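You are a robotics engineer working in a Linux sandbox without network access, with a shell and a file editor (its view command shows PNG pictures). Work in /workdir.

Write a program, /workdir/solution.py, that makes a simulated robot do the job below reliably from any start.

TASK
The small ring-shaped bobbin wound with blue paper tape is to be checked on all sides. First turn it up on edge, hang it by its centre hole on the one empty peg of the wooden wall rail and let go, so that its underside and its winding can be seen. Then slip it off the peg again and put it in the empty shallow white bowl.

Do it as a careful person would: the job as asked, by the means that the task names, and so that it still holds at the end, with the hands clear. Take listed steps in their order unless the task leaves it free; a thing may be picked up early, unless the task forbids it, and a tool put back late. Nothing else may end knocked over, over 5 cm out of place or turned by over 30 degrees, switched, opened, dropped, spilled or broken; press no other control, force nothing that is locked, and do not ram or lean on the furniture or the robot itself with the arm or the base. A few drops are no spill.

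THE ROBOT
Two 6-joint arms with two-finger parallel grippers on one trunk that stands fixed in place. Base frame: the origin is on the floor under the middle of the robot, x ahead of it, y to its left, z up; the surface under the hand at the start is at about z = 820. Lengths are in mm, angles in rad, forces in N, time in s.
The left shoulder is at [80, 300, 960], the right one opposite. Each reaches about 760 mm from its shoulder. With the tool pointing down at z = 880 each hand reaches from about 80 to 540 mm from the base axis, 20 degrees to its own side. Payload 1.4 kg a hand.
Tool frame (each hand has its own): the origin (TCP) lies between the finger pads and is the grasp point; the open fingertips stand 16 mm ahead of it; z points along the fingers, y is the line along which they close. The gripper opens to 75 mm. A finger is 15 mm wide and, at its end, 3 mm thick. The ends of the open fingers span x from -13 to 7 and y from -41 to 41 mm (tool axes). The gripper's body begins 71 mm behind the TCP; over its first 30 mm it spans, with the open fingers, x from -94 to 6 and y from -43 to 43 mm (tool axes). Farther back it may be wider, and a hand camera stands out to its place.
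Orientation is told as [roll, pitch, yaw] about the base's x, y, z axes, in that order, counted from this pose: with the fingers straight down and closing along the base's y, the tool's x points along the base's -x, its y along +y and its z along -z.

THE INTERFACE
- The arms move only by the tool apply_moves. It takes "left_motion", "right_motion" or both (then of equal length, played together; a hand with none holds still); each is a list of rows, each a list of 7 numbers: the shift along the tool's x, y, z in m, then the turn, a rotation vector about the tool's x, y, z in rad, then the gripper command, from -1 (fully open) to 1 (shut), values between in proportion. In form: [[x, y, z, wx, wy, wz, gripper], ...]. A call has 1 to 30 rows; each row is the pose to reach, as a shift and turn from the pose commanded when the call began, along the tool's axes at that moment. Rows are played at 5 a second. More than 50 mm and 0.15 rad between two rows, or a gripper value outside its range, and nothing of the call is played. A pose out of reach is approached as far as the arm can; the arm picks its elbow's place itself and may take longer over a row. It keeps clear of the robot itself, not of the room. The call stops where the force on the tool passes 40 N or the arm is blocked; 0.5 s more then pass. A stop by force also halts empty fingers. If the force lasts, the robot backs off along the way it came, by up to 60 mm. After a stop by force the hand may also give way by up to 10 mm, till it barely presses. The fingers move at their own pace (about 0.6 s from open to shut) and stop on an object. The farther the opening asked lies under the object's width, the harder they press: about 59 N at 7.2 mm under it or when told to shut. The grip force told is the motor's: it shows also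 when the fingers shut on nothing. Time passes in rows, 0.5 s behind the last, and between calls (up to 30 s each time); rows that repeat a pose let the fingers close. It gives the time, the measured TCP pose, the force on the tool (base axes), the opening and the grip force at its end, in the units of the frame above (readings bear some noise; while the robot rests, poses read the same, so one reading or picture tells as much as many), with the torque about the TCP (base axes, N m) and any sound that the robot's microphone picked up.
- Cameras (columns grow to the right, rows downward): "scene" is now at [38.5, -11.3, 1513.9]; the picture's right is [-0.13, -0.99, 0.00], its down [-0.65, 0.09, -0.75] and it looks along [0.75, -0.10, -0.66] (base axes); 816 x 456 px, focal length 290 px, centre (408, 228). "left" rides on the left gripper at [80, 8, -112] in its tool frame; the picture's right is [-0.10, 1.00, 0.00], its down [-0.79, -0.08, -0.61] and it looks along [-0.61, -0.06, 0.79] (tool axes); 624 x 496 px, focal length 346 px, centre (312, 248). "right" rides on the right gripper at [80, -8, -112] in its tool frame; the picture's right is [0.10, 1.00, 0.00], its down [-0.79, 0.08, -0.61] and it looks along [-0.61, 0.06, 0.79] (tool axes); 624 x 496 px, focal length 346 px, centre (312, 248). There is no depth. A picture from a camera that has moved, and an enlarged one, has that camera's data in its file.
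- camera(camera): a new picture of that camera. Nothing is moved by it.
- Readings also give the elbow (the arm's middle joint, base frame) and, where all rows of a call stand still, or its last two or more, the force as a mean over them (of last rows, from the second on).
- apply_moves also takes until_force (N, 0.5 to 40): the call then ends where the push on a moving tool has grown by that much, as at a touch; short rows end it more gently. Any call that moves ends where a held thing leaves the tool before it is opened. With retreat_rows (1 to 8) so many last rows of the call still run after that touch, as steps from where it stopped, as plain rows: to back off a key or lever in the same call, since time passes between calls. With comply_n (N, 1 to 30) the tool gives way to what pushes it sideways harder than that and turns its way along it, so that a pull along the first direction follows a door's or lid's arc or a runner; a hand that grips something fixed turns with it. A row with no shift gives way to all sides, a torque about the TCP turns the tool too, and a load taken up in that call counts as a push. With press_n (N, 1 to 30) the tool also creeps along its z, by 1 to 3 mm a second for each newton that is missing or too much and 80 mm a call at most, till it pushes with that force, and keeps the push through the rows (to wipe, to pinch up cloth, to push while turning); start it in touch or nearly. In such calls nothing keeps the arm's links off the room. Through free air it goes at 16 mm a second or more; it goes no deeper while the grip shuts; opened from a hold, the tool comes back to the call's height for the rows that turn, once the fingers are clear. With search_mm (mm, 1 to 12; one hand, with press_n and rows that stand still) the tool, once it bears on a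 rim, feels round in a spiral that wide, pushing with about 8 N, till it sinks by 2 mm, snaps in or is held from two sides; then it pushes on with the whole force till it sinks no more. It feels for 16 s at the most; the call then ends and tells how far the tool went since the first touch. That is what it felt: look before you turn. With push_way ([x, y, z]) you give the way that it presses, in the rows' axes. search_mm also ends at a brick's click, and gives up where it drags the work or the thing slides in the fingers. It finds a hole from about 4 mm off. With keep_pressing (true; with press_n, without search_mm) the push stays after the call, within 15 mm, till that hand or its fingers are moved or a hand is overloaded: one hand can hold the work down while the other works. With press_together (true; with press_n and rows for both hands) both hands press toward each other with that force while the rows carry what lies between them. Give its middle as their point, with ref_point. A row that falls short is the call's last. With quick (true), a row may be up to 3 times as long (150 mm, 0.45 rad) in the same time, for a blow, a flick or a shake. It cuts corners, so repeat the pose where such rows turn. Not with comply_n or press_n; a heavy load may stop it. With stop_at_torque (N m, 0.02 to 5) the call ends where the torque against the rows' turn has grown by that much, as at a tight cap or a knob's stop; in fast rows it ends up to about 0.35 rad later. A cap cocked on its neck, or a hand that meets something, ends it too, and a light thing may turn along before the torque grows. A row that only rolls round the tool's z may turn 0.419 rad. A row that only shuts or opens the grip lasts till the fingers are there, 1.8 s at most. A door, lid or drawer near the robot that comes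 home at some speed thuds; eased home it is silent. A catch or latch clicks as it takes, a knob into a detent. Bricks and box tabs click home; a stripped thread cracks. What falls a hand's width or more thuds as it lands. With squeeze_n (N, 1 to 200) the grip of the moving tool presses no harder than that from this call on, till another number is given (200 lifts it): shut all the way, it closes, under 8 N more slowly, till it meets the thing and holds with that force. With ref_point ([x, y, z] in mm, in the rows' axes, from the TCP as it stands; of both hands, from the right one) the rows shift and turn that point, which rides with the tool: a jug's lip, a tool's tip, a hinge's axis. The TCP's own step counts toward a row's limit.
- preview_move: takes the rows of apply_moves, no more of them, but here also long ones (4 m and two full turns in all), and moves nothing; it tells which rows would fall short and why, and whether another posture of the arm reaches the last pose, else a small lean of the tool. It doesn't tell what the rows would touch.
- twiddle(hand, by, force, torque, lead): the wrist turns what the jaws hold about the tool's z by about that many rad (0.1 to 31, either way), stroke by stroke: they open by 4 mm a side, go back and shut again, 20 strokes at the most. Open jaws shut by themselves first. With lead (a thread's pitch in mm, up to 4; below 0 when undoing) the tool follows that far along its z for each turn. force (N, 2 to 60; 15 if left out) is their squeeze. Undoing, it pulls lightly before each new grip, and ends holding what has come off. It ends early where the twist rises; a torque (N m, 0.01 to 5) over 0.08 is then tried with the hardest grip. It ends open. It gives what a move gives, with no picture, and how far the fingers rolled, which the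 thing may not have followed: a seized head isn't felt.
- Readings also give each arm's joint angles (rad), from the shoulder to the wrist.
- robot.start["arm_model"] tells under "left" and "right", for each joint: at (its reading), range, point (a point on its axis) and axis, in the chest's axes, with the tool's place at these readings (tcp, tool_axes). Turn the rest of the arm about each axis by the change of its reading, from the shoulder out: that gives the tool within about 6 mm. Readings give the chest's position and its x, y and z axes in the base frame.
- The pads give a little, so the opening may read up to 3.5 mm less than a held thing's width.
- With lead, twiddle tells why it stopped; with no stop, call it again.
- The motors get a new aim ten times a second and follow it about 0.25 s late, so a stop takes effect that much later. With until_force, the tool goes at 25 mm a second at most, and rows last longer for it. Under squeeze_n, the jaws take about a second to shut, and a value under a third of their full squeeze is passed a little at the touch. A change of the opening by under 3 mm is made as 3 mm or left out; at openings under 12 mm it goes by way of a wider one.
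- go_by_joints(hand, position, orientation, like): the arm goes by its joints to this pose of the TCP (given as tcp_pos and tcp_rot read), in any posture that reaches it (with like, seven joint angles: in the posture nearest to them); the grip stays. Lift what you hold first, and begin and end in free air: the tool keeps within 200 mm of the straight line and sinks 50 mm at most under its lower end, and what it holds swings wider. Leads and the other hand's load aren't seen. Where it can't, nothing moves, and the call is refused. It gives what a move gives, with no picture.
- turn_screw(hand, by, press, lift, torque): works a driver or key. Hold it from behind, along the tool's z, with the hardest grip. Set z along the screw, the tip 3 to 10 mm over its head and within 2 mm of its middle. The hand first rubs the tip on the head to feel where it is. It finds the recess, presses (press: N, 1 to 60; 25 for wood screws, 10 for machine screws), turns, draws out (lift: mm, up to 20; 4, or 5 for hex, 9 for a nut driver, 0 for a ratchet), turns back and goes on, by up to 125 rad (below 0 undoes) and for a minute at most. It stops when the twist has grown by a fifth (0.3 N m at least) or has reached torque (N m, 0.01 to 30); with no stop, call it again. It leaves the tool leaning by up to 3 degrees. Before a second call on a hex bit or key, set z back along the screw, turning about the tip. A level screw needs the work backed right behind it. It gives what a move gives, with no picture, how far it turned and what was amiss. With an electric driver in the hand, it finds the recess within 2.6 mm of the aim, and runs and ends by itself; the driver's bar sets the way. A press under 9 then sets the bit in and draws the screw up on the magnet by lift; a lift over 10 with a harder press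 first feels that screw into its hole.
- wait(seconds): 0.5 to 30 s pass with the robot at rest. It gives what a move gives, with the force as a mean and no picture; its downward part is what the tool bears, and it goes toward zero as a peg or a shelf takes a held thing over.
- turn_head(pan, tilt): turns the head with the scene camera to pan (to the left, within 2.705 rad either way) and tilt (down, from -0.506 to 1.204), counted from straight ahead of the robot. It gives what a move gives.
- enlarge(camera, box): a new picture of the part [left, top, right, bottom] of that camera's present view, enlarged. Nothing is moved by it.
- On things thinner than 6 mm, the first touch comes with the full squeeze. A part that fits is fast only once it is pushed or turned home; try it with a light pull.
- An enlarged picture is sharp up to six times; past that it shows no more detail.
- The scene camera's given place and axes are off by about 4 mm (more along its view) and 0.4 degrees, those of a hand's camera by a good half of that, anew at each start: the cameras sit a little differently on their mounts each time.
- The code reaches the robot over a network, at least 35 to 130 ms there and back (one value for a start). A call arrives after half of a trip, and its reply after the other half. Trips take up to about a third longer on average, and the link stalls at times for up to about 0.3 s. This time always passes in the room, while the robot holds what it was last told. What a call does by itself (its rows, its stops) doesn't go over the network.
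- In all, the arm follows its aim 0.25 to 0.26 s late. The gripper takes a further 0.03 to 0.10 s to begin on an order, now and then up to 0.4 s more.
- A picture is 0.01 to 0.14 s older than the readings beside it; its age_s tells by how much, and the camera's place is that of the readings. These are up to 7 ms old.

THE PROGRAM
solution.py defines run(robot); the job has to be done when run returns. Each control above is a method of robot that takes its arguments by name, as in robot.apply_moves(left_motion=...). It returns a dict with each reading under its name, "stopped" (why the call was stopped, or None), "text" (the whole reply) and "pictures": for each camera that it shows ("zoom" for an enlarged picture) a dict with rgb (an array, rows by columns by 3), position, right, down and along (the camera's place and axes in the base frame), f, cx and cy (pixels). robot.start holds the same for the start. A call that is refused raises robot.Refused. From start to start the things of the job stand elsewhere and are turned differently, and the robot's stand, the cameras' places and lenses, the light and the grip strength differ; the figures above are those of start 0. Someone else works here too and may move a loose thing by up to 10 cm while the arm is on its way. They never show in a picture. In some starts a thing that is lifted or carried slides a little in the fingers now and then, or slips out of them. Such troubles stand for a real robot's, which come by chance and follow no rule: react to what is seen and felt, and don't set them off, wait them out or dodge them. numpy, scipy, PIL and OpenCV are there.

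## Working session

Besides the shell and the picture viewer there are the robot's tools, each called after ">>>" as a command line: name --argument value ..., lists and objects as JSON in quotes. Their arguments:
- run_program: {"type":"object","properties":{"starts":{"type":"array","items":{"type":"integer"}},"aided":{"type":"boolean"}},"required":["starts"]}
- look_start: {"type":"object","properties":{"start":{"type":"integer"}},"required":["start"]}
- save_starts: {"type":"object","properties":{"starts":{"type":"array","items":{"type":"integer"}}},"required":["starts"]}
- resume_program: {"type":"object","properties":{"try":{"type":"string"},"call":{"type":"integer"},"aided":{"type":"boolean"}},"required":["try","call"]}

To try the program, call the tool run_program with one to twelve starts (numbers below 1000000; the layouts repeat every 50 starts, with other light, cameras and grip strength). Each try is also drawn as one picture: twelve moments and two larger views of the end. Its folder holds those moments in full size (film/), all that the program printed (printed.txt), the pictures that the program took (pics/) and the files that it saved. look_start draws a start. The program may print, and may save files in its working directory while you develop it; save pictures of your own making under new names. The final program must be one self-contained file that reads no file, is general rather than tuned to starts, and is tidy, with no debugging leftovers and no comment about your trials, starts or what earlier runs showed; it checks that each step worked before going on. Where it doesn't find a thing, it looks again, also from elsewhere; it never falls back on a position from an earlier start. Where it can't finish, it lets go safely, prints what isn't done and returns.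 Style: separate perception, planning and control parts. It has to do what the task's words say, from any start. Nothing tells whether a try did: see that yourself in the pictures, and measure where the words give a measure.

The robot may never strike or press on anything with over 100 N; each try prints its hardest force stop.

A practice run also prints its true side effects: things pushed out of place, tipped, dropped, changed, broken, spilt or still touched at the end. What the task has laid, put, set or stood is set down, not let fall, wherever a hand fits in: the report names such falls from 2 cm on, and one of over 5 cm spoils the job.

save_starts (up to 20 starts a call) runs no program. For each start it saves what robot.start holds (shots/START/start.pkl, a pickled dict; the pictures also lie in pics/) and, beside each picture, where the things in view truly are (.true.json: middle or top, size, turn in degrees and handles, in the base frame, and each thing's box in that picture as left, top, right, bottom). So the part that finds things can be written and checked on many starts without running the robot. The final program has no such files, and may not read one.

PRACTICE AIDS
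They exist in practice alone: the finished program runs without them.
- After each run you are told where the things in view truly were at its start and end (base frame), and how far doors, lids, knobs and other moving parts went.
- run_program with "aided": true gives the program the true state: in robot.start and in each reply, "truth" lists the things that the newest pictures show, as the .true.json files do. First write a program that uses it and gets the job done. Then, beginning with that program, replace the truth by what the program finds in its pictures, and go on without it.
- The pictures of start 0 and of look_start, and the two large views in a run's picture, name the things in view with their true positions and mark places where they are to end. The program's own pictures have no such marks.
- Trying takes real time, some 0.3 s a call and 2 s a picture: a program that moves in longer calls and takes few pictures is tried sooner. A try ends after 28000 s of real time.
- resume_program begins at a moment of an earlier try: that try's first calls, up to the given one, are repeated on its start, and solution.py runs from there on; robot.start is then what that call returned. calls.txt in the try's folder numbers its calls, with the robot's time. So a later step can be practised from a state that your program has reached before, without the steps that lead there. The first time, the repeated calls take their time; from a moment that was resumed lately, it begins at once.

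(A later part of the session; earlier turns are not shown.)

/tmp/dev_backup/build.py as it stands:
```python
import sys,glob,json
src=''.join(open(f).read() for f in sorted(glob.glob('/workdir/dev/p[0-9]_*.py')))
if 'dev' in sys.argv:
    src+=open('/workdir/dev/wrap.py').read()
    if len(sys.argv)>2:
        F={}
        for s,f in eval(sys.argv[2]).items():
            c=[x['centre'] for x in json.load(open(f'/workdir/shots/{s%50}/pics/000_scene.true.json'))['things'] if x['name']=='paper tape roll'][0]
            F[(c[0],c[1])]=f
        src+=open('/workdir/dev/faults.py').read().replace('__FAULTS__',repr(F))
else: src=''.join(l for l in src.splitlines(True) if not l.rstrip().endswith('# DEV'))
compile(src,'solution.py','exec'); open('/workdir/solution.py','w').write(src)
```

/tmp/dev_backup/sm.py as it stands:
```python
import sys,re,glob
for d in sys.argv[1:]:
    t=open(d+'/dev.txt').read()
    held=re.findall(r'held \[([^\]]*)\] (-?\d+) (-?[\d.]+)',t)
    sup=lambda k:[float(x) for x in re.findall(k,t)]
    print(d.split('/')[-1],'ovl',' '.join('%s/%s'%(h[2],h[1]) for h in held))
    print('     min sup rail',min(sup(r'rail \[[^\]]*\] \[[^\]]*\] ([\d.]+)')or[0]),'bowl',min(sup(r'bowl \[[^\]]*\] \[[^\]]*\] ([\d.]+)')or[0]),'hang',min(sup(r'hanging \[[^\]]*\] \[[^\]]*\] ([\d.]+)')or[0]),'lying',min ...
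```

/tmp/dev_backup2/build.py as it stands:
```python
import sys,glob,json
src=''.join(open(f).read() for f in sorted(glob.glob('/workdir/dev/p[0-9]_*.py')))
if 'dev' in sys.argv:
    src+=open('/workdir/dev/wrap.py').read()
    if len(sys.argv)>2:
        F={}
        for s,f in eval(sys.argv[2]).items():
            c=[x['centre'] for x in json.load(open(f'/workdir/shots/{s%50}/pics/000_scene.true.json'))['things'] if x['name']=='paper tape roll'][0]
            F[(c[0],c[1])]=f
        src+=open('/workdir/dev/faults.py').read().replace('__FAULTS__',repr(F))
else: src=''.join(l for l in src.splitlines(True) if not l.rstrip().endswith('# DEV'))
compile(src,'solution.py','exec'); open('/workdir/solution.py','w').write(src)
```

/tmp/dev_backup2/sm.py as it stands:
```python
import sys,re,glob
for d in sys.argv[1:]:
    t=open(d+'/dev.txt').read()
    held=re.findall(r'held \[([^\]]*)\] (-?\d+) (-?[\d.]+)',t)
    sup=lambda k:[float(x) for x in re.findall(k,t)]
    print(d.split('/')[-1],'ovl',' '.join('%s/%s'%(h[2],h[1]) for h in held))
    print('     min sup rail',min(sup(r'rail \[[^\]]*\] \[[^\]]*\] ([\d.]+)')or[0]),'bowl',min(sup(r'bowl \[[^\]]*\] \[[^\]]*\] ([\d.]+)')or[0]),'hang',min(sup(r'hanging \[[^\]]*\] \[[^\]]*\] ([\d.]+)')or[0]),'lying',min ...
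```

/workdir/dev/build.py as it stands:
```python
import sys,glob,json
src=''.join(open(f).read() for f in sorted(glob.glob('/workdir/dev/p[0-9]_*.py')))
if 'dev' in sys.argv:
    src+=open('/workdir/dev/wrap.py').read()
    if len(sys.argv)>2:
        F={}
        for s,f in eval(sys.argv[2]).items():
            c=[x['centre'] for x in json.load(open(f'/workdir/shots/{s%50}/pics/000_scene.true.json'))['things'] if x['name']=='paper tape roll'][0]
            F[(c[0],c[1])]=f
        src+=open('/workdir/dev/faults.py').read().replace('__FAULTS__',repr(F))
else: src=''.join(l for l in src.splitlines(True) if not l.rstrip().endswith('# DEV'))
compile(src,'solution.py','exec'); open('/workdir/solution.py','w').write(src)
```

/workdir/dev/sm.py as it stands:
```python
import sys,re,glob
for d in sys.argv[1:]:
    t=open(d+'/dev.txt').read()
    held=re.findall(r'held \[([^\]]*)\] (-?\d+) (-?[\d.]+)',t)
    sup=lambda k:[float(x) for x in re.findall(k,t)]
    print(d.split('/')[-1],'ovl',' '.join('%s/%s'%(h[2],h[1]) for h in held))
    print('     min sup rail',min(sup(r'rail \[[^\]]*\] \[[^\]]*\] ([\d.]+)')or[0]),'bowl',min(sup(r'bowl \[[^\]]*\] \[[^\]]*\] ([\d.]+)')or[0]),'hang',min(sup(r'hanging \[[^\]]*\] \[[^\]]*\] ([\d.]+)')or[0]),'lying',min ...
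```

```bash
cd /workdir/dev && python3 sm.py ../runs/021_start* 2>&1 | tail -60; ls /workdir/runs | tail -20
```

```text
021_start142 ovl 12.8/21 12.2/21 12.2/21 12.2/21 12.0/21 11.6/21 16.7/34 16.4/34 16.4/34 16.5/34 16.5/34
     min sup rail 0.81 bowl 0.77 hang 0.91 lying 0.97 mount [0.99] []
021_start28 ovl 12.3/21 9.1/19 9.0/19 8.9/19 8.5/19 8.1/18 16.1/34 15.6/34 16.0/34 16.2/34 15.6/34 15.5/34
     min sup rail 0.72 bowl 0.7 hang 0.93 lying 0.93 mount [0.99] []
021_start42 ovl 12.9/21 12.4/21 12.4/21 12.4/21 12.2/21 11.9/21 15.5/36 15.5/36 15.6/36 15.5/36 15.5/36 15.5/36
     min sup rail 0.78 bowl 0.72 hang 0.9 lying 0.97 mount [0.99] []
021_start92 ovl 12.8/22 12.0/21 12.1/21 12.1/21 11.9/21 11.6/21 15.3/36 15.3/36 15.3/36 15.5/36 15.4/36
     min sup rail 0.79 bowl 0.76 hang 0.9 lying 0.95 mount [0.99] []
018_start408
018_start459
018_start513
018_start567
018_start618
018_start674
019_start40
019_start41
019_start42
019_start43
019_start44
019_start45
019_start46
019_start47
019_start48
019_start49
021_start142
021_start28
021_start42
021_start92
```

```bash
cd /workdir/dev && python3 build.py && wc -l ../solution.py && awk 'length>100' ../solution.py | wc -l && grep -n -i "DEV\|open(\|pickle\|truth" ../solution.py | head; diff /tmp/final_candidate.py ../solution.py
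```

```text
1435 ../solution.py
0
1118:    def open(self, width):
1215:        arm.open(BOWL_OPENING if sunk else GRASP_OPENING)
1312:        arm.open(BOWL_OPENING)
1342:        arm.open(BOWL_OPENING)
1366:            arm.open(GRASP_OPENING)
1401:            arm.open(BOWL_OPENING)
10c10
< from itertools import chain, cycle
---
> from itertools import chain, cycle, product
52a53
> CAMERA_CORNERS = np.array([80.0, 8.0, -112.0]) + list(product((-16.0, 16.0), repeat=3))
792a794,795
>         if view.camera.p[2] < self.bowl.p[2] + 12:     # seen edge on, the rim tells nothing new
>             return
811a815
> CAMERA_GAP = 8.0               # the least room under the hand camera
890,897c894,895
< def standing_on(held, place, axes):
<     """The tool pose with the held bobbin over a place, and it or a fingertip at its height."""
<     lowest = np.min((np.vstack([bobbin_solid(held), FINGER_EDGE]) - held.p) @ axes[2])
<     return carrying(held, place - lowest * Z, axes)
< 
< 
< def gripper_points(opening):
<     """Points on the outside of the fingers and the hand camera, in the tool's frame."""
---
> def finger_backs(opening):
>     """Points on the outside of the fingers, in the tool's frame."""
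900,903c898,911
<     finger = np.linspace(tip, base, 9).reshape(-1, 3)
<     corners = [[x, y, z] for x in (-1, 1) for y in (-1, 1) for z in (-1, 1)]
<     camera = np.array([80, 8, -112]) + 16 * np.array(corners)
<     return np.vstack([finger_points(finger, side, opening) for side in (-1, 1)] + [camera])
---
>     finger = np.linspace(tip, base, 37).reshape(-1, 3)
>     return np.vstack([finger_points(finger, side, opening) for side in (-1, 1)])
> 
> 
> def over_bowl(held, bowl, height, axes):
>     """The tool pose with the held bobbin over the bowl's middle, and it or a fingertip at a height
>     over the rim, or as near to that as keeps the fingers off the rim and the camera off the top."""
>     tool = carrying(held, np.zeros(3), axes)
>     lowest = tool.apply(np.vstack([bobbin_solid(held), FINGER_EDGE]))[:, 2].min()
>     fingers = tool.apply(finger_backs(BOWL_OPENING))
>     outside = np.linalg.norm(fingers[:, :2], axis=1) > BOWL_RADIUS - BOWL_CHAMFER
>     camera = tool.apply(CAMERA_CORNERS)[:, 2].min()
>     rise = max(height - lowest, -fingers[outside, 2].min(), CAMERA_GAP - BOWL_HEIGHT - camera)
>     return tool.shifted(bowl.p + rise * Z)
908c916
<     points = tool.apply(gripper_points(GRASP_OPENING)) - bowl.p
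---
>     points = tool.apply(np.vstack([finger_backs(GRASP_OPENING), CAMERA_CORNERS])) - bowl.p
936,937c944,947
< def nearest_attitude(arm, yaw, wish, low, high, places):
<     """The tool axes, with the pitch nearest to the wish, that the arm has at all of the places."""
---
> def nearest_attitude(arm, yaw, wish, low, high, places, beyond=0.0):
>     """The tool axes, with the pitch nearest to the wish, that the arm has at all of the places.
> 
>     Only where nothing else will do is the highest pitch passed, by at most so much beyond."""
940,943c950,953
<     for spare in SPARES:
<         for pitch in pitches:
<             if all(arm.reaches(Pose(place, attitude(yaw, pitch)), spare) for place in places):
<                 return attitude(yaw, pitch)
---
>     last_resorts = product(SPARES[-1:], np.arange(high, high + beyond, DEG))
>     for spare, pitch in chain(product(SPARES, pitches), last_resorts):
>         if all(arm.reaches(Pose(place, attitude(yaw, pitch)), spare) for place in places):
>             return attitude(yaw, pitch)
957c967
<     return nearest_attitude(arm, yaw, slant, 5 * DEG, STEEPEST_PITCH, places)
---
>     return nearest_attitude(arm, yaw, slant, 5 * DEG, STEEPEST_PITCH, places, beyond=14 * DEG)
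1297c1307
<         self.travel(plan_hover(arm, standing_on(eyes.held, eyes.bowl.p + 35 * Z, axes)))
---
>         self.travel(plan_hover(arm, over_bowl(eyes.held, eyes.bowl, 35.0, axes)))
1310c1320
<             arm.move(standing_on(eyes.held, eyes.bowl.p + height * Z, axes), FINE_STEP, within=2.5)
---
>             arm.move(over_bowl(eyes.held, eyes.bowl, height, axes), FINE_STEP, within=2.5)
1312c1322
<             off = standing_on(eyes.held, eyes.bowl.p + height * Z, axes).gap(arm.pose)[0]
---
>             off = over_bowl(eyes.held, eyes.bowl, height, axes).gap(arm.pose)[0]
```

>>> run_program --starts '[1192,1078,1233,1280,1350,1413,1486,1540,1593,1621,1657,1726]'

```text
start 1192: the program ran to its end; ended at 147 s after 96 calls; force stops 0; side effects: none; picture: runs/022_start1192/film.png
truly, at the start (base frame, mm): paper tape roll middle [437.0, 88.0, 827.0], turned -140.0 degrees; fourth tape peg top [800.0, 345.0, 1119.0], turned -90.0 degrees; bead dish top [622.0, -105.0, 827.0], turned -79.0 degrees; stirring stick middle [457.0, -245.0, 821.0], turned -6.0 degrees; yellow card leaf middle [415.0, 353.0, 764.0], turned to 158.0 degrees (shut 180.0, open 0.0); folded card middle [415.0, 350.0, 750.0], turned -95.0 degrees; paint cup middle [477.0, -170.0, 851.0], turned -90.0 degrees; card tag middle [260.0, 350.0, 750.0], turned -81.0 degrees; cotton rag middle [543.0, -427.0, 821.0], its own corners [[436.0, -330.0, 821.0], [444.0, -528.0, 821.0], [643.0, -520.0, 821.0], [635.0, -323.0, 821.0]], 100% lying open; green card leaf middle [410.0, 478.0, 764.0], turned to 158.0 degrees (shut 180.0, open 0.0); folded card middle [410.0, 475.0, 750.0], turned -87.0 degrees; card tag middle [270.0, 435.0, 750.0], turned -94.0 degrees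; top right craft chest drawer middle [542.0, -359.0, 661.0], slid to 0.0 (shut 0.0, open 343.0); card tag middle [265.0, 515.0, 750.0], turned -84.0 degrees; bead dish middle [622.0, -105.0, 842.0], turned -79.0 degrees; ink pad lid middle [485.0, 585.0, 762.0], turned -78.0 degrees
truly, at the end (base frame, mm): paper tape roll middle [616.0, -101.0, 834.0], turned -146.0 degrees; fourth tape peg top [800.0, 345.0, 1119.0], turned -90.0 degrees; bead dish top [620.0, -104.0, 827.0], turned -80.0 degrees; stirring stick middle [457.0, -245.0, 821.0], turned -6.0 degrees; paint cup middle [477.0, -170.0, 851.0], turned -90.0 degrees; cotton rag middle [543.0, -427.0, 821.0], its own corners [[436.0, -330.0, 821.0], [444.0, -528.0, 821.0], [643.0, -520.0, 821.0], [635.0, -323.0, 821.0]], 100% lying open; yellow card leaf middle [415.0, 353.0, 764.0], turned to 158.0 degrees (shut 180.0, open 0.0); folded card middle [415.0, 350.0, 750.0], turned -95.0 degrees; green card leaf middle [410.0, 478.0, 764.0], turned to 158.0 degrees (shut 180.0, open 0.0); card tag middle [260.0, 350.0, 750.0], turned -81.0 degrees; folded card middle [410.0, 475.0, 750.0], turned -87.0 degrees; top right craft chest drawer middle [542.0, -359.0, 661.0], slid to 0.0 (shut 0.0, open 343.0); card tag middle [270.0, 435.0, 750.0], turned -94.0 degrees; bead dish middle [620.0, -104.0, 842.0], turned -80.0 degrees; card tag middle [265.0, 515.0, 750.0], turned -84.0 degrees; water jug middle [723.0, -289.0, 883.0], turned 70.0 degrees
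truly, parts that move: yellow card leaf turns from 180 (shut) to 0 (open) degrees: 158 at the start, 158 to 158 on the way, 158 at the end; green card leaf turns from 180 (shut) to 0 (open) degrees: 158 at the start, 158 to 158 on the way, 158 at the end; top right craft chest drawer slides from 0 (shut) to 343 (open) mm: 0 at the start, 0 to 0 on the way, 0 at the end; top left craft chest drawer slides from 0 (shut) to 343 (open) mm: 0 at the start, 0 to 0 on the way, 0 at the end; seal embosser lever turns from 0 (shut) to 24 (open) degrees: -0 at the start, -0 to -0 on the way, -0 at the end; corner rounder lever turns from 0 (shut) to 24 (open) degrees: -0 at the start, -0 to -0 on the way, -0 at the end; mister button slides from 0 (shut) to 7 (open) mm: -0 at the start, -0 to -0 on the way, -0 at the end
Setback: the arm did not get to its place.
Done: the bobbin has hung on the peg and now lies in the bowl.

start 1078: the program ran to its end; ended at 112 s after 74 calls; force stops 0; side effects: none; picture: runs/022_start1078/film.png
truly, at the start (base frame, mm): paper tape roll middle [473.0, 118.0, 827.0], turned 17.0 degrees; fourth tape peg top [800.0, 345.0, 1119.0], turned -90.0 degrees; bead dish top [618.0, -17.0, 827.0], turned 7.0 degrees; yellow card leaf middle [415.0, 353.0, 764.0], turned to 158.0 degrees (shut 180.0, open 0.0); folded card middle [415.0, 350.0, 750.0], turned -95.0 degrees; stirring stick middle [554.0, -245.0, 821.0], turned -6.0 degrees; card tag middle [260.0, 350.0, 750.0], turned -81.0 degrees; cotton rag middle [543.0, -427.0, 821.0], its own corners [[436.0, -330.0, 821.0], [444.0, -528.0, 821.0], [643.0, -520.0, 821.0], [635.0, -323.0, 821.0]], 100% lying open; green card leaf middle [410.0, 478.0, 764.0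], turned to 158.0 degrees (shut 180.0, open 0.0); folded card middle [410.0, 475.0, 750.0], turned -87.0 degrees; paint cup middle [574.0, -170.0, 851.0], turned -90.0 degrees; card tag middle [270.0, 435.0, 750.0], turned -94.0 degrees; top right craft chest drawer middle [542.0, -359.0, 661.0], slid to 0.0 (shut 0.0, open 343.0); card tag middle [265.0, 515.0, 750.0], turned -84.0 degrees; seal embosser ram middle [696.0, 325.0, 771.0], slid to 0.0 (shut 0.0, open 6.0); ink pad lid middle [485.0, 585.0, 762.0], turned -78.0 degrees
truly, at the end (base frame, mm): paper tape roll middle [617.0, -18.0, 834.0], turned 10.0 degrees; fourth tape peg top [800.0, 345.0, 1119.0], turned -90.0 degrees; bead dish top [618.0, -17.0, 827.0], turned 7.0 degrees; stirring stick middle [554.0, -245.0, 821.0], turned -6.0 degrees; cotton rag middle [543.0, -427.0, 821.0], its own corners [[436.0, -330.0, 821.0], [444.0, -528.0, 821.0], [643.0, -520.0, 821.0], [635.0, -323.0, 821.0]], 100% lying open; paint cup middle [574.0, -170.0, 851.0], turned -90.0 degrees; yellow card leaf middle [415.0, 353.0, 764.0], turned to 158.0 degrees (shut 180.0, open 0.0); folded card middle [415.0, 350.0, 750.0], turned -95.0 degrees; green card leaf middle [410.0, 478.0, 764.0], turned to 158.0 degrees (shut 180.0, open 0.0); card tag middle [260.0, 350.0, 750.0], turned -81.0 degrees; top right craft chest drawer middle [542.0, -359.0, 661.0], slid to 0.0 (shut 0.0, open 343.0); folded card middle [410.0, 475.0, 750.0], turned -87.0 degrees; card tag middle [270.0, 435.0, 750.0], turned -94.0 degrees; water jug middle [723.0, -289.0, 883.0], turned 70.0 degrees; card tag middle [265.0, 515.0, 750.0], turned -84.0 degrees; ink pad lid middle [485.0, 585.0, 762.0], turned -78.0 degrees
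truly, parts that move: yellow card leaf turns from 180 (shut) to 0 (open) degrees: 158 at the start, 158 to 158 on the way, 158 at the end; green card leaf turns from 180 (shut) to 0 (open) degrees: 158 at the start, 158 to 158 on the way, 158 at the end; top right craft chest drawer slides from 0 (shut) to 343 (open) mm: 0 at the start, 0 to 0 on the way, 0 at the end; seal embosser ram slides from 0 (shut) to 6 (open) mm: 0 at the start, 0 to 0 on the way, 0 at the end; top left craft chest drawer slides from 0 (shut) to 343 (open) mm: 0 at the start, 0 to 0 on the way, 0 at the end; seal embosser lever turns from 0 (shut) to 24 (open) degrees: -0 at the start, -0 to -0 on the way, -0 at the end; corner rounder lever turns from 0 (shut) to 24 (open) degrees: -0 at the start, -0 to -0 on the way, -0 at the end
Done: the bobbin has hung on the peg and now lies in the bowl.

start 1233: the program ran to its end; ended at 133 s after 93 calls; force stops 0; side effects: none; picture: runs/022_start1233/film.png
truly, at the start (base frame, mm): paper tape roll middle [685.0, 155.0, 827.0], turned -71.0 degrees; fourth tape peg top [800.0, 345.0, 1119.0], turned -90.0 degrees; bead dish top [524.0, -11.0, 827.0], turned -149.0 degrees; yellow card leaf middle [415.0, 353.0, 764.0], turned to 158.0 degrees (shut 180.0, open 0.0); folded card middle [415.0, 350.0, 750.0], turned -95.0 degrees; stirring stick middle [561.0, -245.0, 821.0], turned -6.0 degrees; card tag middle [260.0, 350.0, 750.0], turned -81.0 degrees; cotton rag middle [543.0, -427.0, 821.0], its own corners [[436.0, -330.0, 821.0], [444.0, -528.0, 821.0], [643.0, -520.0, 821.0], [635.0, -323.0, 821.0]], 100% lying open; green card leaf middle [410.0, 478.0, 764.0], turned to 158.0 degrees (shut 180.0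, open 0.0); folded card middle [410.0, 475.0, 750.0], turned -87.0 degrees; paint cup middle [581.0, -170.0, 851.0], turned -90.0 degrees; card tag middle [270.0, 435.0, 750.0], turned -94.0 degrees; top right craft chest drawer middle [542.0, -359.0, 661.0], slid to 0.0 (shut 0.0, open 343.0); card tag middle [265.0, 515.0, 750.0], turned -84.0 degrees; bead dish middle [524.0, -11.0, 842.0], turned -149.0 degrees; ink pad lid middle [485.0, 585.0, 762.0], turned -78.0 degrees
truly, at the end (base frame, mm): paper tape roll middle [522.0, -10.0, 834.0], turned -105.0 degrees; fourth tape peg top [800.0, 345.0, 1119.0], turned -90.0 degrees; bead dish top [524.0, -11.0, 827.0], turned -149.0 degrees; stirring stick middle [561.0, -245.0, 821.0], turned -6.0 degrees; cotton rag middle [543.0, -427.0, 821.0], its own corners [[436.0, -330.0, 821.0], [444.0, -528.0, 821.0], [643.0, -520.0, 821.0], [635.0, -323.0, 821.0]], 100% lying open; yellow card leaf middle [415.0, 353.0, 764.0], turned to 158.0 degrees (shut 180.0, open 0.0); folded card middle [415.0, 350.0, 750.0], turned -95.0 degrees; paint cup middle [581.0, -170.0, 851.0], turned -90.0 degrees; green card leaf middle [410.0, 478.0, 764.0], turned to 158.0 degrees (shut 180.0, open 0.0); card tag middle [260.0, 350.0, 750.0], turned -81.0 degrees; folded card middle [410.0, 475.0, 750.0], turned -87.0 degrees; top right craft chest drawer middle [542.0, -359.0, 661.0], slid to 0.0 (shut 0.0, open 343.0); card tag middle [270.0, 435.0, 750.0], turned -94.0 degrees; bead dish middle [524.0, -11.0, 842.0], turned -149.0 degrees; card tag middle [265.0, 515.0, 750.0], turned -84.0 degrees; water jug middle [723.0, -289.0, 883.0], turned 70.0 degrees
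truly, parts that move: yellow card leaf turns from 180 (shut) to 0 (open) degrees: 158 at the start, 158 to 158 on the way, 158 at the end; green card leaf turns from 180 (shut) to 0 (open) degrees: 158 at the start, 158 to 158 on the way, 158 at the end; top right craft chest drawer slides from 0 (shut) to 343 (open) mm: 0 at the start, 0 to 0 on the way, 0 at the end; seal embosser ram slides from 0 (shut) to 6 (open) mm: 0 at the start, 0 to 0 on the way, 0 at the end; seal embosser lever turns from 0 (shut) to 24 (open) degrees: -0 at the start, -0 to -0 on the way, -0 at the end; top left craft chest drawer slides from 0 (shut) to 343 (open) mm: 0 at the start, 0 to 0 on the way, 0 at the end; corner rounder lever turns from 0 (shut) to 24 (open) degrees: -0 at the start, -0 to -0 on the way, -0 at the end
Done: the bobbin has hung on the peg and now lies in the bowl.

start 1280: the program ran to its end; ended at 126 s after 79 calls; force stops 0; side effects: none; picture: runs/022_start1280/film.png
truly, at the start (base frame, mm): paper tape roll middle [528.0, 57.0, 827.0], turned 62.0 degrees; fourth tape peg top [750.0, 345.0, 1119.0], turned -90.0 degrees; bead dish top [502.0, -55.0, 827.0], turned 7.0 degrees; stirring stick middle [425.0, -245.0, 821.0], turned -6.0 degrees; yellow card leaf middle [365.0, 353.0, 764.0], turned to 158.0 degrees (shut 180.0, open 0.0); folded card middle [365.0, 350.0, 750.0], turned -95.0 degrees; paint cup middle [445.0, -170.0, 851.0], turned -90.0 degrees; cotton rag middle [493.0, -427.0, 821.0], its own corners [[386.0, -330.0, 821.0], [394.0, -528.0, 821.0], [593.0, -520.0, 821.0], [585.0, -323.0, 821.0]], 100% lying open; green card leaf middle [360.0, 478.0, 764.0], turned to 158.0 degrees (shut 180.0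, open 0.0); folded card middle [360.0, 475.0, 750.0], turned -87.0 degrees; card tag middle [210.0, 350.0, 750.0], turned -81.0 degrees; top right craft chest drawer middle [492.0, -359.0, 661.0], slid to 0.0 (shut 0.0, open 343.0); card tag middle [220.0, 435.0, 750.0], turned -94.0 degrees; bead dish middle [502.0, -55.0, 842.0], turned 7.0 degrees; seal embosser ram middle [646.0, 325.0, 771.0], slid to 0.0 (shut 0.0, open 6.0); water jug middle [673.0, -289.0, 883.0], turned 70.0 degrees
truly, at the end (base frame, mm): paper tape roll middle [502.0, -55.0, 834.0], turned 105.0 degrees; fourth tape peg top [750.0, 345.0, 1119.0], turned -90.0 degrees; bead dish top [502.0, -55.0, 827.0], turned 7.0 degrees; stirring stick middle [425.0, -245.0, 821.0], turned -6.0 degrees; paint cup middle [445.0, -170.0, 851.0], turned -90.0 degrees; cotton rag middle [493.0, -427.0, 821.0], its own corners [[386.0, -330.0, 821.0], [394.0, -528.0, 821.0], [593.0, -520.0, 821.0], [585.0, -323.0, 821.0]], 100% lying open; yellow card leaf middle [365.0, 353.0, 764.0], turned to 158.0 degrees (shut 180.0, open 0.0); folded card middle [365.0, 350.0, 750.0], turned -95.0 degrees; top right craft chest drawer middle [492.0, -359.0, 661.0], slid to 0.0 (shut 0.0, open 343.0); green card leaf middle [360.0, 478.0, 764.0], turned to 158.0 degrees (shut 180.0, open 0.0); bead dish middle [502.0, -55.0, 842.0], turned 7.0 degrees; folded card middle [360.0, 475.0, 750.0], turned -87.0 degrees; water jug middle [673.0, -289.0, 883.0], turned 70.0 degrees; card tag middle [210.0, 350.0, 750.0], turned -81.0 degrees; card tag middle [220.0, 435.0, 750.0], turned -94.0 degrees; seal embosser lever middle [691.0, 323.0, 819.0], turned to -0.0 degrees (shut 0.0, open 24.0)
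truly, parts that move: yellow card leaf turns from 180 (shut) to 0 (open) degrees: 158 at the start, 158 to 158 on the way, 158 at the end; green card leaf turns from 180 (shut) to 0 (open) degrees: 158 at the start, 158 to 158 on the way, 158 at the end; top right craft chest drawer slides from 0 (shut) to 343 (open) mm: 0 at the start, 0 to 0 on the way, 0 at the end; seal embosser ram slides from 0 (shut) to 6 (open) mm: 0 at the start, 0 to 0 on the way, 0 at the end; seal embosser lever turns from 0 (shut) to 24 (open) degrees: -0 at the start, -0 to -0 on the way, -0 at the end; top left craft chest drawer slides from 0 (shut) to 343 (open) mm: 0 at the start, 0 to 0 on the way, 0 at the end; mister button slides from 0 (shut) to 7 (open) mm: -0 at the start, -0 to -0 on the way, -0 at the end; corner rounder lever turns from 0 (shut) to 24 (open) degrees: -0 at the start, -0 to -0 on the way, -0 at the end
Done: the bobbin has hung on the peg and now lies in the bowl.

start 1350: the program ran to its end; ended at 111 s after 72 calls; force stops 0; side effects: none; picture: runs/022_start1350/film.png
truly, at the start (base frame, mm): paper tape roll middle [435.0, 49.0, 827.0], turned -68.0 degrees; fourth tape peg top [700.0, 295.0, 1119.0], turned -90.0 degrees; bead dish top [509.0, -128.0, 827.0], turned -38.0 degrees; stirring stick middle [347.0, -295.0, 821.0], turned -6.0 degrees; paint cup middle [367.0, -220.0, 851.0], turned -90.0 degrees; yellow card leaf middle [315.0, 303.0, 764.0], turned to 158.0 degrees (shut 180.0, open 0.0); folded card middle [315.0, 300.0, 750.0], turned -95.0 degrees; cotton rag middle [443.0, -477.0, 821.0], its own corners [[336.0, -380.0, 821.0], [344.0, -578.0, 821.0], [543.0, -570.0, 821.0], [535.0, -373.0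, 821.0]], 100% lying open; green card leaf middle [310.0, 428.0, 764.0], turned to 158.0 degrees (shut 180.0, open 0.0); folded card middle [310.0, 425.0, 750.0], turned -87.0 degrees; bead dish middle [509.0, -128.0, 842.0], turned -38.0 degrees; seal embosser ram middle [596.0, 275.0, 771.0], slid to 0.0 (shut 0.0, open 6.0); water jug middle [623.0, -339.0, 883.0], turned 70.0 degrees; seal embosser lever middle [641.0, 273.0, 819.0], turned to -0.0 degrees (shut 0.0, open 24.0); seal embosser middle [615.0, 274.0, 776.0], turned -93.0 degrees; top right craft chest drawer middle [442.0, -409.0, 661.0], slid to 0.0 (shut 0.0, open 343.0)
truly, at the end (base frame, mm): paper tape roll middle [508.0, -127.0, 834.0], turned -79.0 degrees; fourth tape peg top [700.0, 295.0, 1119.0], turned -90.0 degrees; bead dish top [509.0, -128.0, 827.0], turned -38.0 degrees; stirring stick middle [347.0, -295.0, 821.0], turned -6.0 degrees; paint cup middle [367.0, -220.0, 851.0], turned -90.0 degrees; cotton rag middle [443.0, -477.0, 821.0], its own corners [[336.0, -380.0, 821.0], [344.0, -578.0, 821.0], [543.0, -570.0, 821.0], [535.0, -373.0, 821.0]], 100% lying open; bead dish middle [509.0, -128.0, 842.0], turned -38.0 degrees; yellow card leaf middle [315.0, 303.0, 764.0], turned to 158.0 degrees (shut 180.0, open 0.0); folded card middle [315.0, 300.0, 750.0], turned -95.0 degrees; water jug middle [623.0, -339.0, 883.0], turned 70.0 degrees; green card leaf middle [310.0, 428.0, 764.0], turned to 158.0 degrees (shut 180.0, open 0.0); folded card middle [310.0, 425.0, 750.0], turned -87.0 degrees; top right craft chest drawer middle [442.0, -409.0, 661.0], slid to 0.0 (shut 0.0, open 343.0); glue bottle middle [650.0, -180.0, 894.0], turned -82.0 degrees; seal embosser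 lever middle [641.0, 273.0, 819.0], turned to -0.0 degrees (shut 0.0, open 24.0); lid middle [650.0, -180.0, 963.0], turned -82.0 degrees
truly, parts that move: yellow card leaf turns from 180 (shut) to 0 (open) degrees: 158 at the start, 158 to 158 on the way, 158 at the end; green card leaf turns from 180 (shut) to 0 (open) degrees: 158 at the start, 158 to 158 on the way, 158 at the end; seal embosser ram slides from 0 (shut) to 6 (open) mm: 0 at the start, 0 to 0 on the way, 0 at the end; seal embosser lever turns from 0 (shut) to 24 (open) degrees: -0 at the start, -0 to -0 on the way, -0 at the end; top right craft chest drawer slides from 0 (shut) to 343 (open) mm: 0 at the start, 0 to 0 on the way, 0 at the end; top left craft chest drawer slides from 0 (shut) to 343 (open) mm: 0 at the start, 0 to 0 on the way, 0 at the end; corner rounder lever turns from 0 (shut) to 24 (open) degrees: -0 at the start, -0 to -0 on the way, -0 at the end
Done: the bobbin has hung on the peg and now lies in the bowl.

start 1413: the program ran to its end; ended at 114 s after 75 calls; force stops 0; side effects: none; picture: runs/022_start1413/film.png
truly, at the start (base frame, mm): paper tape roll middle [575.0, 151.0, 827.0], turned -121.0 degrees; fourth tape peg top [800.0, 345.0, 1119.0], turned -90.0 degrees; bead dish top [617.0, 2.0, 827.0], turned -168.0 degrees; yellow card leaf middle [415.0, 353.0, 764.0], turned to 158.0 degrees (shut 180.0, open 0.0); folded card middle [415.0, 350.0, 750.0], turned -95.0 degrees; stirring stick middle [510.0, -212.0, 821.0], turned -6.0 degrees; card tag middle [260.0, 350.0, 750.0], turned -81.0 degrees; cotton rag middle [543.0, -427.0, 821.0], its own corners [[436.0, -330.0, 821.0], [444.0, -528.0, 821.0], [643.0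, -520.0, 821.0], [635.0, -323.0, 821.0]], 100% lying open; paint cup middle [530.0, -137.0, 851.0], turned -90.0 degrees; green card leaf middle [410.0, 478.0, 764.0], turned to 158.0 degrees (shut 180.0, open 0.0); folded card middle [410.0, 475.0, 750.0], turned -87.0 degrees; card tag middle [270.0, 435.0, 750.0], turned -94.0 degrees; top right craft chest drawer middle [542.0, -359.0, 661.0], slid to 0.0 (shut 0.0, open 343.0); card tag middle [265.0, 515.0, 750.0], turned -84.0 degrees; seal embosser ram middle [696.0, 325.0, 771.0], slid to 0.0 (shut 0.0, open 6.0); ink pad lid middle [485.0, 585.0, 762.0], turned -78.0 degrees
truly, at the end (base frame, mm): paper tape roll middle [613.0, 1.0, 834.0], turned -133.0 degrees; fourth tape peg top [800.0, 345.0, 1119.0], turned -90.0 degrees; bead dish top [615.0, 1.0, 827.0], turned -166.0 degrees; stirring stick middle [510.0, -212.0, 821.0], turned -6.0 degrees; cotton rag middle [543.0, -427.0, 821.0], its own corners [[436.0, -330.0, 821.0], [444.0, -528.0, 821.0], [643.0, -520.0, 821.0], [635.0, -323.0, 821.0]], 100% lying open; paint cup middle [530.0, -137.0, 851.0], turned -90.0 degrees; yellow card leaf middle [415.0, 353.0, 764.0], turned to 158.0 degrees (shut 180.0, open 0.0); folded card middle [415.0, 350.0, 750.0], turned -95.0 degrees; top right craft chest drawer middle [542.0, -359.0, 661.0], slid to 0.0 (shut 0.0, open 343.0); green card leaf middle [410.0, 478.0, 764.0], turned to 158.0 degrees (shut 180.0, open 0.0); card tag middle [260.0, 350.0, 750.0], turned -81.0 degrees; folded card middle [410.0, 475.0, 750.0], turned -87.0 degrees; card tag middle [270.0, 435.0, 750.0], turned -94.0 degrees; water jug middle [723.0, -289.0, 883.0], turned 70.0 degrees; card tag middle [265.0, 515.0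, 750.0], turned -84.0 degrees; ink pad lid middle [485.0, 585.0, 762.0], turned -78.0 degrees
truly, parts that move: yellow card leaf turns from 180 (shut) to 0 (open) degrees: 158 at the start, 158 to 158 on the way, 158 at the end; green card leaf turns from 180 (shut) to 0 (open) degrees: 158 at the start, 158 to 158 on the way, 158 at the end; top right craft chest drawer slides from 0 (shut) to 343 (open) mm: 0 at the start, 0 to 0 on the way, 0 at the end; seal embosser ram slides from 0 (shut) to 6 (open) mm: 0 at the start, 0 to 0 on the way, 0 at the end; seal embosser lever turns from 0 (shut) to 24 (open) degrees: -0 at the start, -0 to -0 on the way, -0 at the end; top left craft chest drawer slides from 0 (shut) to 343 (open) mm: 0 at the start, 0 to 0 on the way, 0 at the end; corner rounder lever turns from 0 (shut) to 24 (open) degrees: -0 at the start, -0 to -0 on the way, -0 at the end
Done: the bobbin has hung on the peg and now lies in the bowl.

start 1486: the program ran to its end; ended at 116 s after 78 calls; force stops 0; side effects: none; picture: runs/022_start1486/film.png
truly, at the start (base frame, mm): paper tape roll middle [252.0, 163.0, 827.0], turned 11.0 degrees; fourth tape peg top [650.0, 345.0, 1119.0], turned -90.0 degrees; bead dish top [426.0, 9.0, 827.0], turned -51.0 degrees; stirring stick middle [295.0, -245.0, 821.0], turned -6.0 degrees; cotton rag middle [393.0, -427.0, 821.0], its own corners [[286.0, -330.0, 821.0], [294.0, -528.0, 821.0], [493.0, -520.0, 821.0], [485.0, -323.0, 821.0]], 100% lying open; paint cup middle [315.0, -170.0, 851.0], turned -90.0 degrees; water jug middle [573.0, -289.0, 883.0], turned 70.0 degrees; yellow card leaf middle [265.0, 353.0, 764.0], turned to 158.0 degrees (shut 180.0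, open 0.0); seal embosser ram middle [546.0, 325.0, 771.0], slid to 0.0 (shut 0.0, open 6.0); folded card middle [265.0, 350.0, 750.0], turned -95.0 degrees; seal embosser lever middle [591.0, 323.0, 819.0], turned to -0.0 degrees (shut 0.0, open 24.0); seal embosser middle [565.0, 324.0, 776.0], turned -93.0 degrees; top right craft chest drawer middle [392.0, -359.0, 661.0], slid to 0.0 (shut 0.0, open 343.0); water mister middle [630.0, -370.0, 878.0], turned -90.0 degrees; green card leaf middle [260.0, 478.0, 764.0], turned to 158.0 degrees (shut 180.0, open 0.0); corner rounder middle [555.0, 450.0, 776.0], turned -91.0 degrees
truly, at the end (base frame, mm): paper tape roll middle [425.0, 12.0, 834.0], turned -3.0 degrees; fourth tape peg top [650.0, 345.0, 1119.0], turned -90.0 degrees; bead dish top [426.0, 9.0, 827.0], turned -51.0 degrees; stirring stick middle [295.0, -245.0, 821.0], turned -6.0 degrees; cotton rag middle [393.0, -427.0, 821.0], its own corners [[286.0, -330.0, 821.0], [294.0, -528.0, 821.0], [493.0, -520.0, 821.0], [485.0, -323.0, 821.0]], 100% lying open; paint cup middle [315.0, -170.0, 851.0], turned -90.0 degrees; water jug middle [573.0, -289.0, 883.0], turned 70.0 degrees; top right craft chest drawer middle [392.0, -359.0, 661.0], slid to 0.0 (shut 0.0, open 343.0); water mister middle [630.0, -370.0, 878.0], turned -90.0 degrees; seal embosser lever middle [591.0, 323.0, 819.0], turned to -0.0 degrees (shut 0.0, open 24.0); yellow card leaf middle [265.0, 353.0, 764.0], turned to 158.0 degrees (shut 180.0, open 0.0); folded card middle [265.0, 350.0, 750.0], turned -95.0 degrees; glue bottle middle [600.0, -130.0, 894.0], turned -82.0 degrees; sponge middle [600.0, -470.0, 836.0]; lid middle [600.0, -130.0, 963.0], turned -82.0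 degrees; seal embosser middle [565.0, 324.0, 776.0], turned -93.0 degrees
truly, parts that move: yellow card leaf turns from 180 (shut) to 0 (open) degrees: 158 at the start, 158 to 158 on the way, 158 at the end; seal embosser ram slides from 0 (shut) to 6 (open) mm: 0 at the start, 0 to 0 on the way, 0 at the end; seal embosser lever turns from 0 (shut) to 24 (open) degrees: -0 at the start, -0 to -0 on the way, -0 at the end; top right craft chest drawer slides from 0 (shut) to 343 (open) mm: 0 at the start, 0 to 0 on the way, 0 at the end; green card leaf turns from 180 (shut) to 0 (open) degrees: 158 at the start, 158 to 158 on the way, 158 at the end; top left craft chest drawer slides from 0 (shut) to 343 (open) mm: 0 at the start, 0 to 0 on the way, 0 at the end; corner rounder lever turns from 0 (shut) to 24 (open) degrees: -0 at the start, -0 to -0 on the way, -0 at the end
Done: the bobbin has hung on the peg and now lies in the bowl.

start 1540: the program ran to its end; ended at 123 s after 77 calls; force stops 0; side effects: none; picture: runs/022_start1540/film.png
truly, at the start (base frame, mm): paper tape roll middle [619.0, 166.0, 827.0], turned 12.0 degrees; fourth tape peg top [750.0, 345.0, 1119.0], turned -90.0 degrees; bead dish top [414.0, -75.0, 827.0], turned -2.0 degrees; stirring stick middle [510.0, -245.0, 821.0], turned -6.0 degrees; yellow card leaf middle [365.0, 353.0, 764.0], turned to 158.0 degrees (shut 180.0, open 0.0); folded card middle [365.0, 350.0, 750.0], turned -95.0 degrees; cotton rag middle [493.0, -427.0, 821.0], its own corners [[386.0, -330.0, 821.0], [394.0, -528.0, 821.0], [593.0, -520.0, 821.0], [585.0, -323.0, 821.0]], 100% lying open; paint cup middle [530.0, -170.0, 851.0], turned -90.0 degrees; green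 card leaf middle [360.0, 478.0, 764.0], turned to 158.0 degrees (shut 180.0, open 0.0); folded card middle [360.0, 475.0, 750.0], turned -87.0 degrees; bead dish middle [414.0, -75.0, 842.0], turned -2.0 degrees; card tag middle [210.0, 350.0, 750.0], turned -81.0 degrees; top right craft chest drawer middle [492.0, -359.0, 661.0], slid to 0.0 (shut 0.0, open 343.0); card tag middle [220.0, 435.0, 750.0], turned -94.0 degrees; seal embosser ram middle [646.0, 325.0, 771.0], slid to 0.0 (shut 0.0, open 6.0); water jug middle [673.0, -289.0, 883.0], turned 70.0 degrees
truly, at the end (base frame, mm): paper tape roll middle [414.0, -73.0, 834.0], turned -33.0 degrees; fourth tape peg top [750.0, 345.0, 1119.0], turned -90.0 degrees; bead dish top [414.0, -75.0, 827.0], turned -2.0 degrees; stirring stick middle [510.0, -245.0, 821.0], turned -6.0 degrees; cotton rag middle [493.0, -427.0, 821.0], its own corners [[386.0, -330.0, 821.0], [394.0, -528.0, 821.0], [593.0, -520.0, 821.0], [585.0, -323.0, 821.0]], 100% lying open; paint cup middle [530.0, -170.0, 851.0], turned -90.0 degrees; bead dish middle [414.0, -75.0, 842.0], turned -2.0 degrees; yellow card leaf middle [365.0, 353.0, 764.0], turned to 158.0 degrees (shut 180.0, open 0.0); folded card middle [365.0, 350.0, 750.0], turned -95.0 degrees; top right craft chest drawer middle [492.0, -359.0, 661.0], slid to 0.0 (shut 0.0, open 343.0); green card leaf middle [360.0, 478.0, 764.0], turned to 158.0 degrees (shut 180.0, open 0.0); water jug middle [673.0, -289.0, 883.0], turned 70.0 degrees; folded card middle [360.0, 475.0, 750.0], turned -87.0 degrees; card tag middle [210.0, 350.0, 750.0], turned -81.0 degrees; card tag middle [220.0, 435.0, 750.0], turned -94.0 degrees; water mister middle [730.0, -370.0, 878.0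], turned -90.0 degrees
truly, parts that move: yellow card leaf turns from 180 (shut) to 0 (open) degrees: 158 at the start, 158 to 158 on the way, 158 at the end; green card leaf turns from 180 (shut) to 0 (open) degrees: 158 at the start, 158 to 158 on the way, 158 at the end; top right craft chest drawer slides from 0 (shut) to 343 (open) mm: 0 at the start, 0 to 0 on the way, 0 at the end; seal embosser ram slides from 0 (shut) to 6 (open) mm: 0 at the start, 0 to 0 on the way, 0 at the end; seal embosser lever turns from 0 (shut) to 24 (open) degrees: -0 at the start, -0 to -0 on the way, -0 at the end; corner rounder lever turns from 0 (shut) to 24 (open) degrees: -0 at the start, -0 to -0 on the way, -0 at the end; top left craft chest drawer slides from 0 (shut) to 343 (open) mm: 0 at the start, 0 to 0 on the way, 0 at the end; mister button slides from 0 (shut) to 7 (open) mm: -0 at the start, -0 to -0 on the way, -0 at the end
Done: the bobbin has hung on the peg and now lies in the bowl.

start 1593: the program ran to its end; ended at 135 s after 90 calls; force stops 0; side effects: none; picture: runs/022_start1593/film.png
truly, at the start (base frame, mm): paper tape roll middle [445.0, 126.0, 827.0], turned 169.0 degrees; fourth tape peg top [750.0, 395.0, 1119.0], turned -90.0 degrees; bead dish top [490.0, 8.0, 827.0], turned 6.0 degrees; stirring stick middle [402.0, -195.0, 821.0], turned -6.0 degrees; cotton rag middle [493.0, -377.0, 821.0], its own corners [[386.0, -280.0, 821.0], [394.0, -478.0, 821.0], [593.0, -470.0, 821.0], [585.0, -273.0, 821.0]], 100% lying open; yellow card leaf middle [365.0, 403.0, 764.0], turned to 158.0 degrees (shut 180.0, open 0.0); folded card middle [365.0, 400.0, 750.0], turned -95.0 degrees; paint cup middle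 [422.0, -120.0, 851.0], turned -90.0 degrees; top right craft chest drawer middle [492.0, -309.0, 661.0], slid to 0.0 (shut 0.0, open 343.0); card tag middle [210.0, 400.0, 750.0], turned -81.0 degrees; green card leaf middle [360.0, 528.0, 764.0], turned to 158.0 degrees (shut 180.0, open 0.0); folded card middle [360.0, 525.0, 750.0], turned -87.0 degrees; water jug middle [673.0, -239.0, 883.0], turned 70.0 degrees; seal embosser middle [665.0, 374.0, 776.0], turned -93.0 degrees; seal embosser lever middle [691.0, 373.0, 819.0], turned to -0.0 degrees (shut 0.0, open 24.0); bead dish middle [490.0, 8.0, 842.0], turned 6.0 degrees
truly, at the end (base frame, mm): paper tape roll middle [486.0, 8.0, 834.0], turned 154.0 degrees; fourth tape peg top [750.0, 395.0, 1119.0], turned -90.0 degrees; bead dish top [490.0, 8.0, 827.0], turned 6.0 degrees; stirring stick middle [402.0, -195.0, 821.0], turned -6.0 degrees; cotton rag middle [493.0, -377.0, 821.0], its own corners [[386.0, -280.0, 821.0], [394.0, -478.0, 821.0], [593.0, -470.0, 821.0], [585.0, -273.0, 821.0]], 100% lying open; paint cup middle [422.0, -120.0, 851.0], turned -90.0 degrees; yellow card leaf middle [365.0, 403.0, 764.0], turned to 158.0 degrees (shut 180.0, open 0.0); folded card middle [365.0, 400.0, 750.0], turned -95.0 degrees; top right craft chest drawer middle [492.0, -309.0, 661.0], slid to 0.0 (shut 0.0, open 343.0); water jug middle [673.0, -239.0, 883.0], turned 70.0 degrees; green card leaf middle [360.0, 528.0, 764.0], turned to 158.0 degrees (shut 180.0, open 0.0); card tag middle [210.0, 400.0, 750.0], turned -81.0 degrees; folded card middle [360.0, 525.0, 750.0], turned -87.0 degrees; bead dish middle [490.0, 8.0, 842.0], turned 6.0 degrees; sponge middle [700.0, -420.0, 836.0];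 card tag middle [220.0, 485.0, 750.0], turned -94.0 degrees
truly, parts that move: yellow card leaf turns from 180 (shut) to 0 (open) degrees: 158 at the start, 158 to 158 on the way, 158 at the end; top right craft chest drawer slides from 0 (shut) to 343 (open) mm: 0 at the start, 0 to 0 on the way, 0 at the end; green card leaf turns from 180 (shut) to 0 (open) degrees: 158 at the start, 158 to 158 on the way, 158 at the end; seal embosser lever turns from 0 (shut) to 24 (open) degrees: -0 at the start, -0 to -0 on the way, -0 at the end; top left craft chest drawer slides from 0 (shut) to 343 (open) mm: 0 at the start, 0 to 0 on the way, 0 at the end; corner rounder lever turns from 0 (shut) to 24 (open) degrees: -0 at the start, -0 to -0 on the way, -0 at the end
Done: the bobbin has hung on the peg and now lies in the bowl.

start 1621: the program ran to its end; ended at 137 s after 95 calls; force stops 0; side effects: none; picture: runs/022_start1621/film.png
truly, at the start (base frame, mm): paper tape roll middle [417.0, 147.0, 827.0], turned 3.0 degrees; fourth tape peg top [800.0, 345.0, 1119.0], turned -90.0 degrees; bead dish top [531.0, -47.0, 827.0], turned -4.0 degrees; yellow card leaf middle [415.0, 353.0, 764.0], turned to 158.0 degrees (shut 180.0, open 0.0); folded card middle [415.0, 350.0, 750.0], turned -95.0 degrees; stirring stick middle [556.0, -245.0, 821.0], turned -6.0 degrees; card tag middle [260.0, 350.0, 750.0], turned -81.0 degrees; cotton rag middle [543.0, -427.0, 821.0], its own corners [[436.0, -330.0, 821.0], [444.0, -528.0, 821.0], [643.0, -520.0, 821.0], [635.0, -323.0, 821.0]], 100% lying open; green card leaf middle [410.0, 478.0, 764.0], turned to 158.0 degrees (shut 180.0, open 0.0); paint cup middle [576.0, -170.0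, 851.0], turned -90.0 degrees; folded card middle [410.0, 475.0, 750.0], turned -87.0 degrees; card tag middle [270.0, 435.0, 750.0], turned -94.0 degrees; top right craft chest drawer middle [542.0, -359.0, 661.0], slid to 0.0 (shut 0.0, open 343.0); bead dish middle [531.0, -47.0, 842.0], turned -4.0 degrees; seal embosser ram middle [696.0, 325.0, 771.0], slid to 0.0 (shut 0.0, open 6.0); ink pad lid middle [485.0, 585.0, 762.0], turned -78.0 degrees
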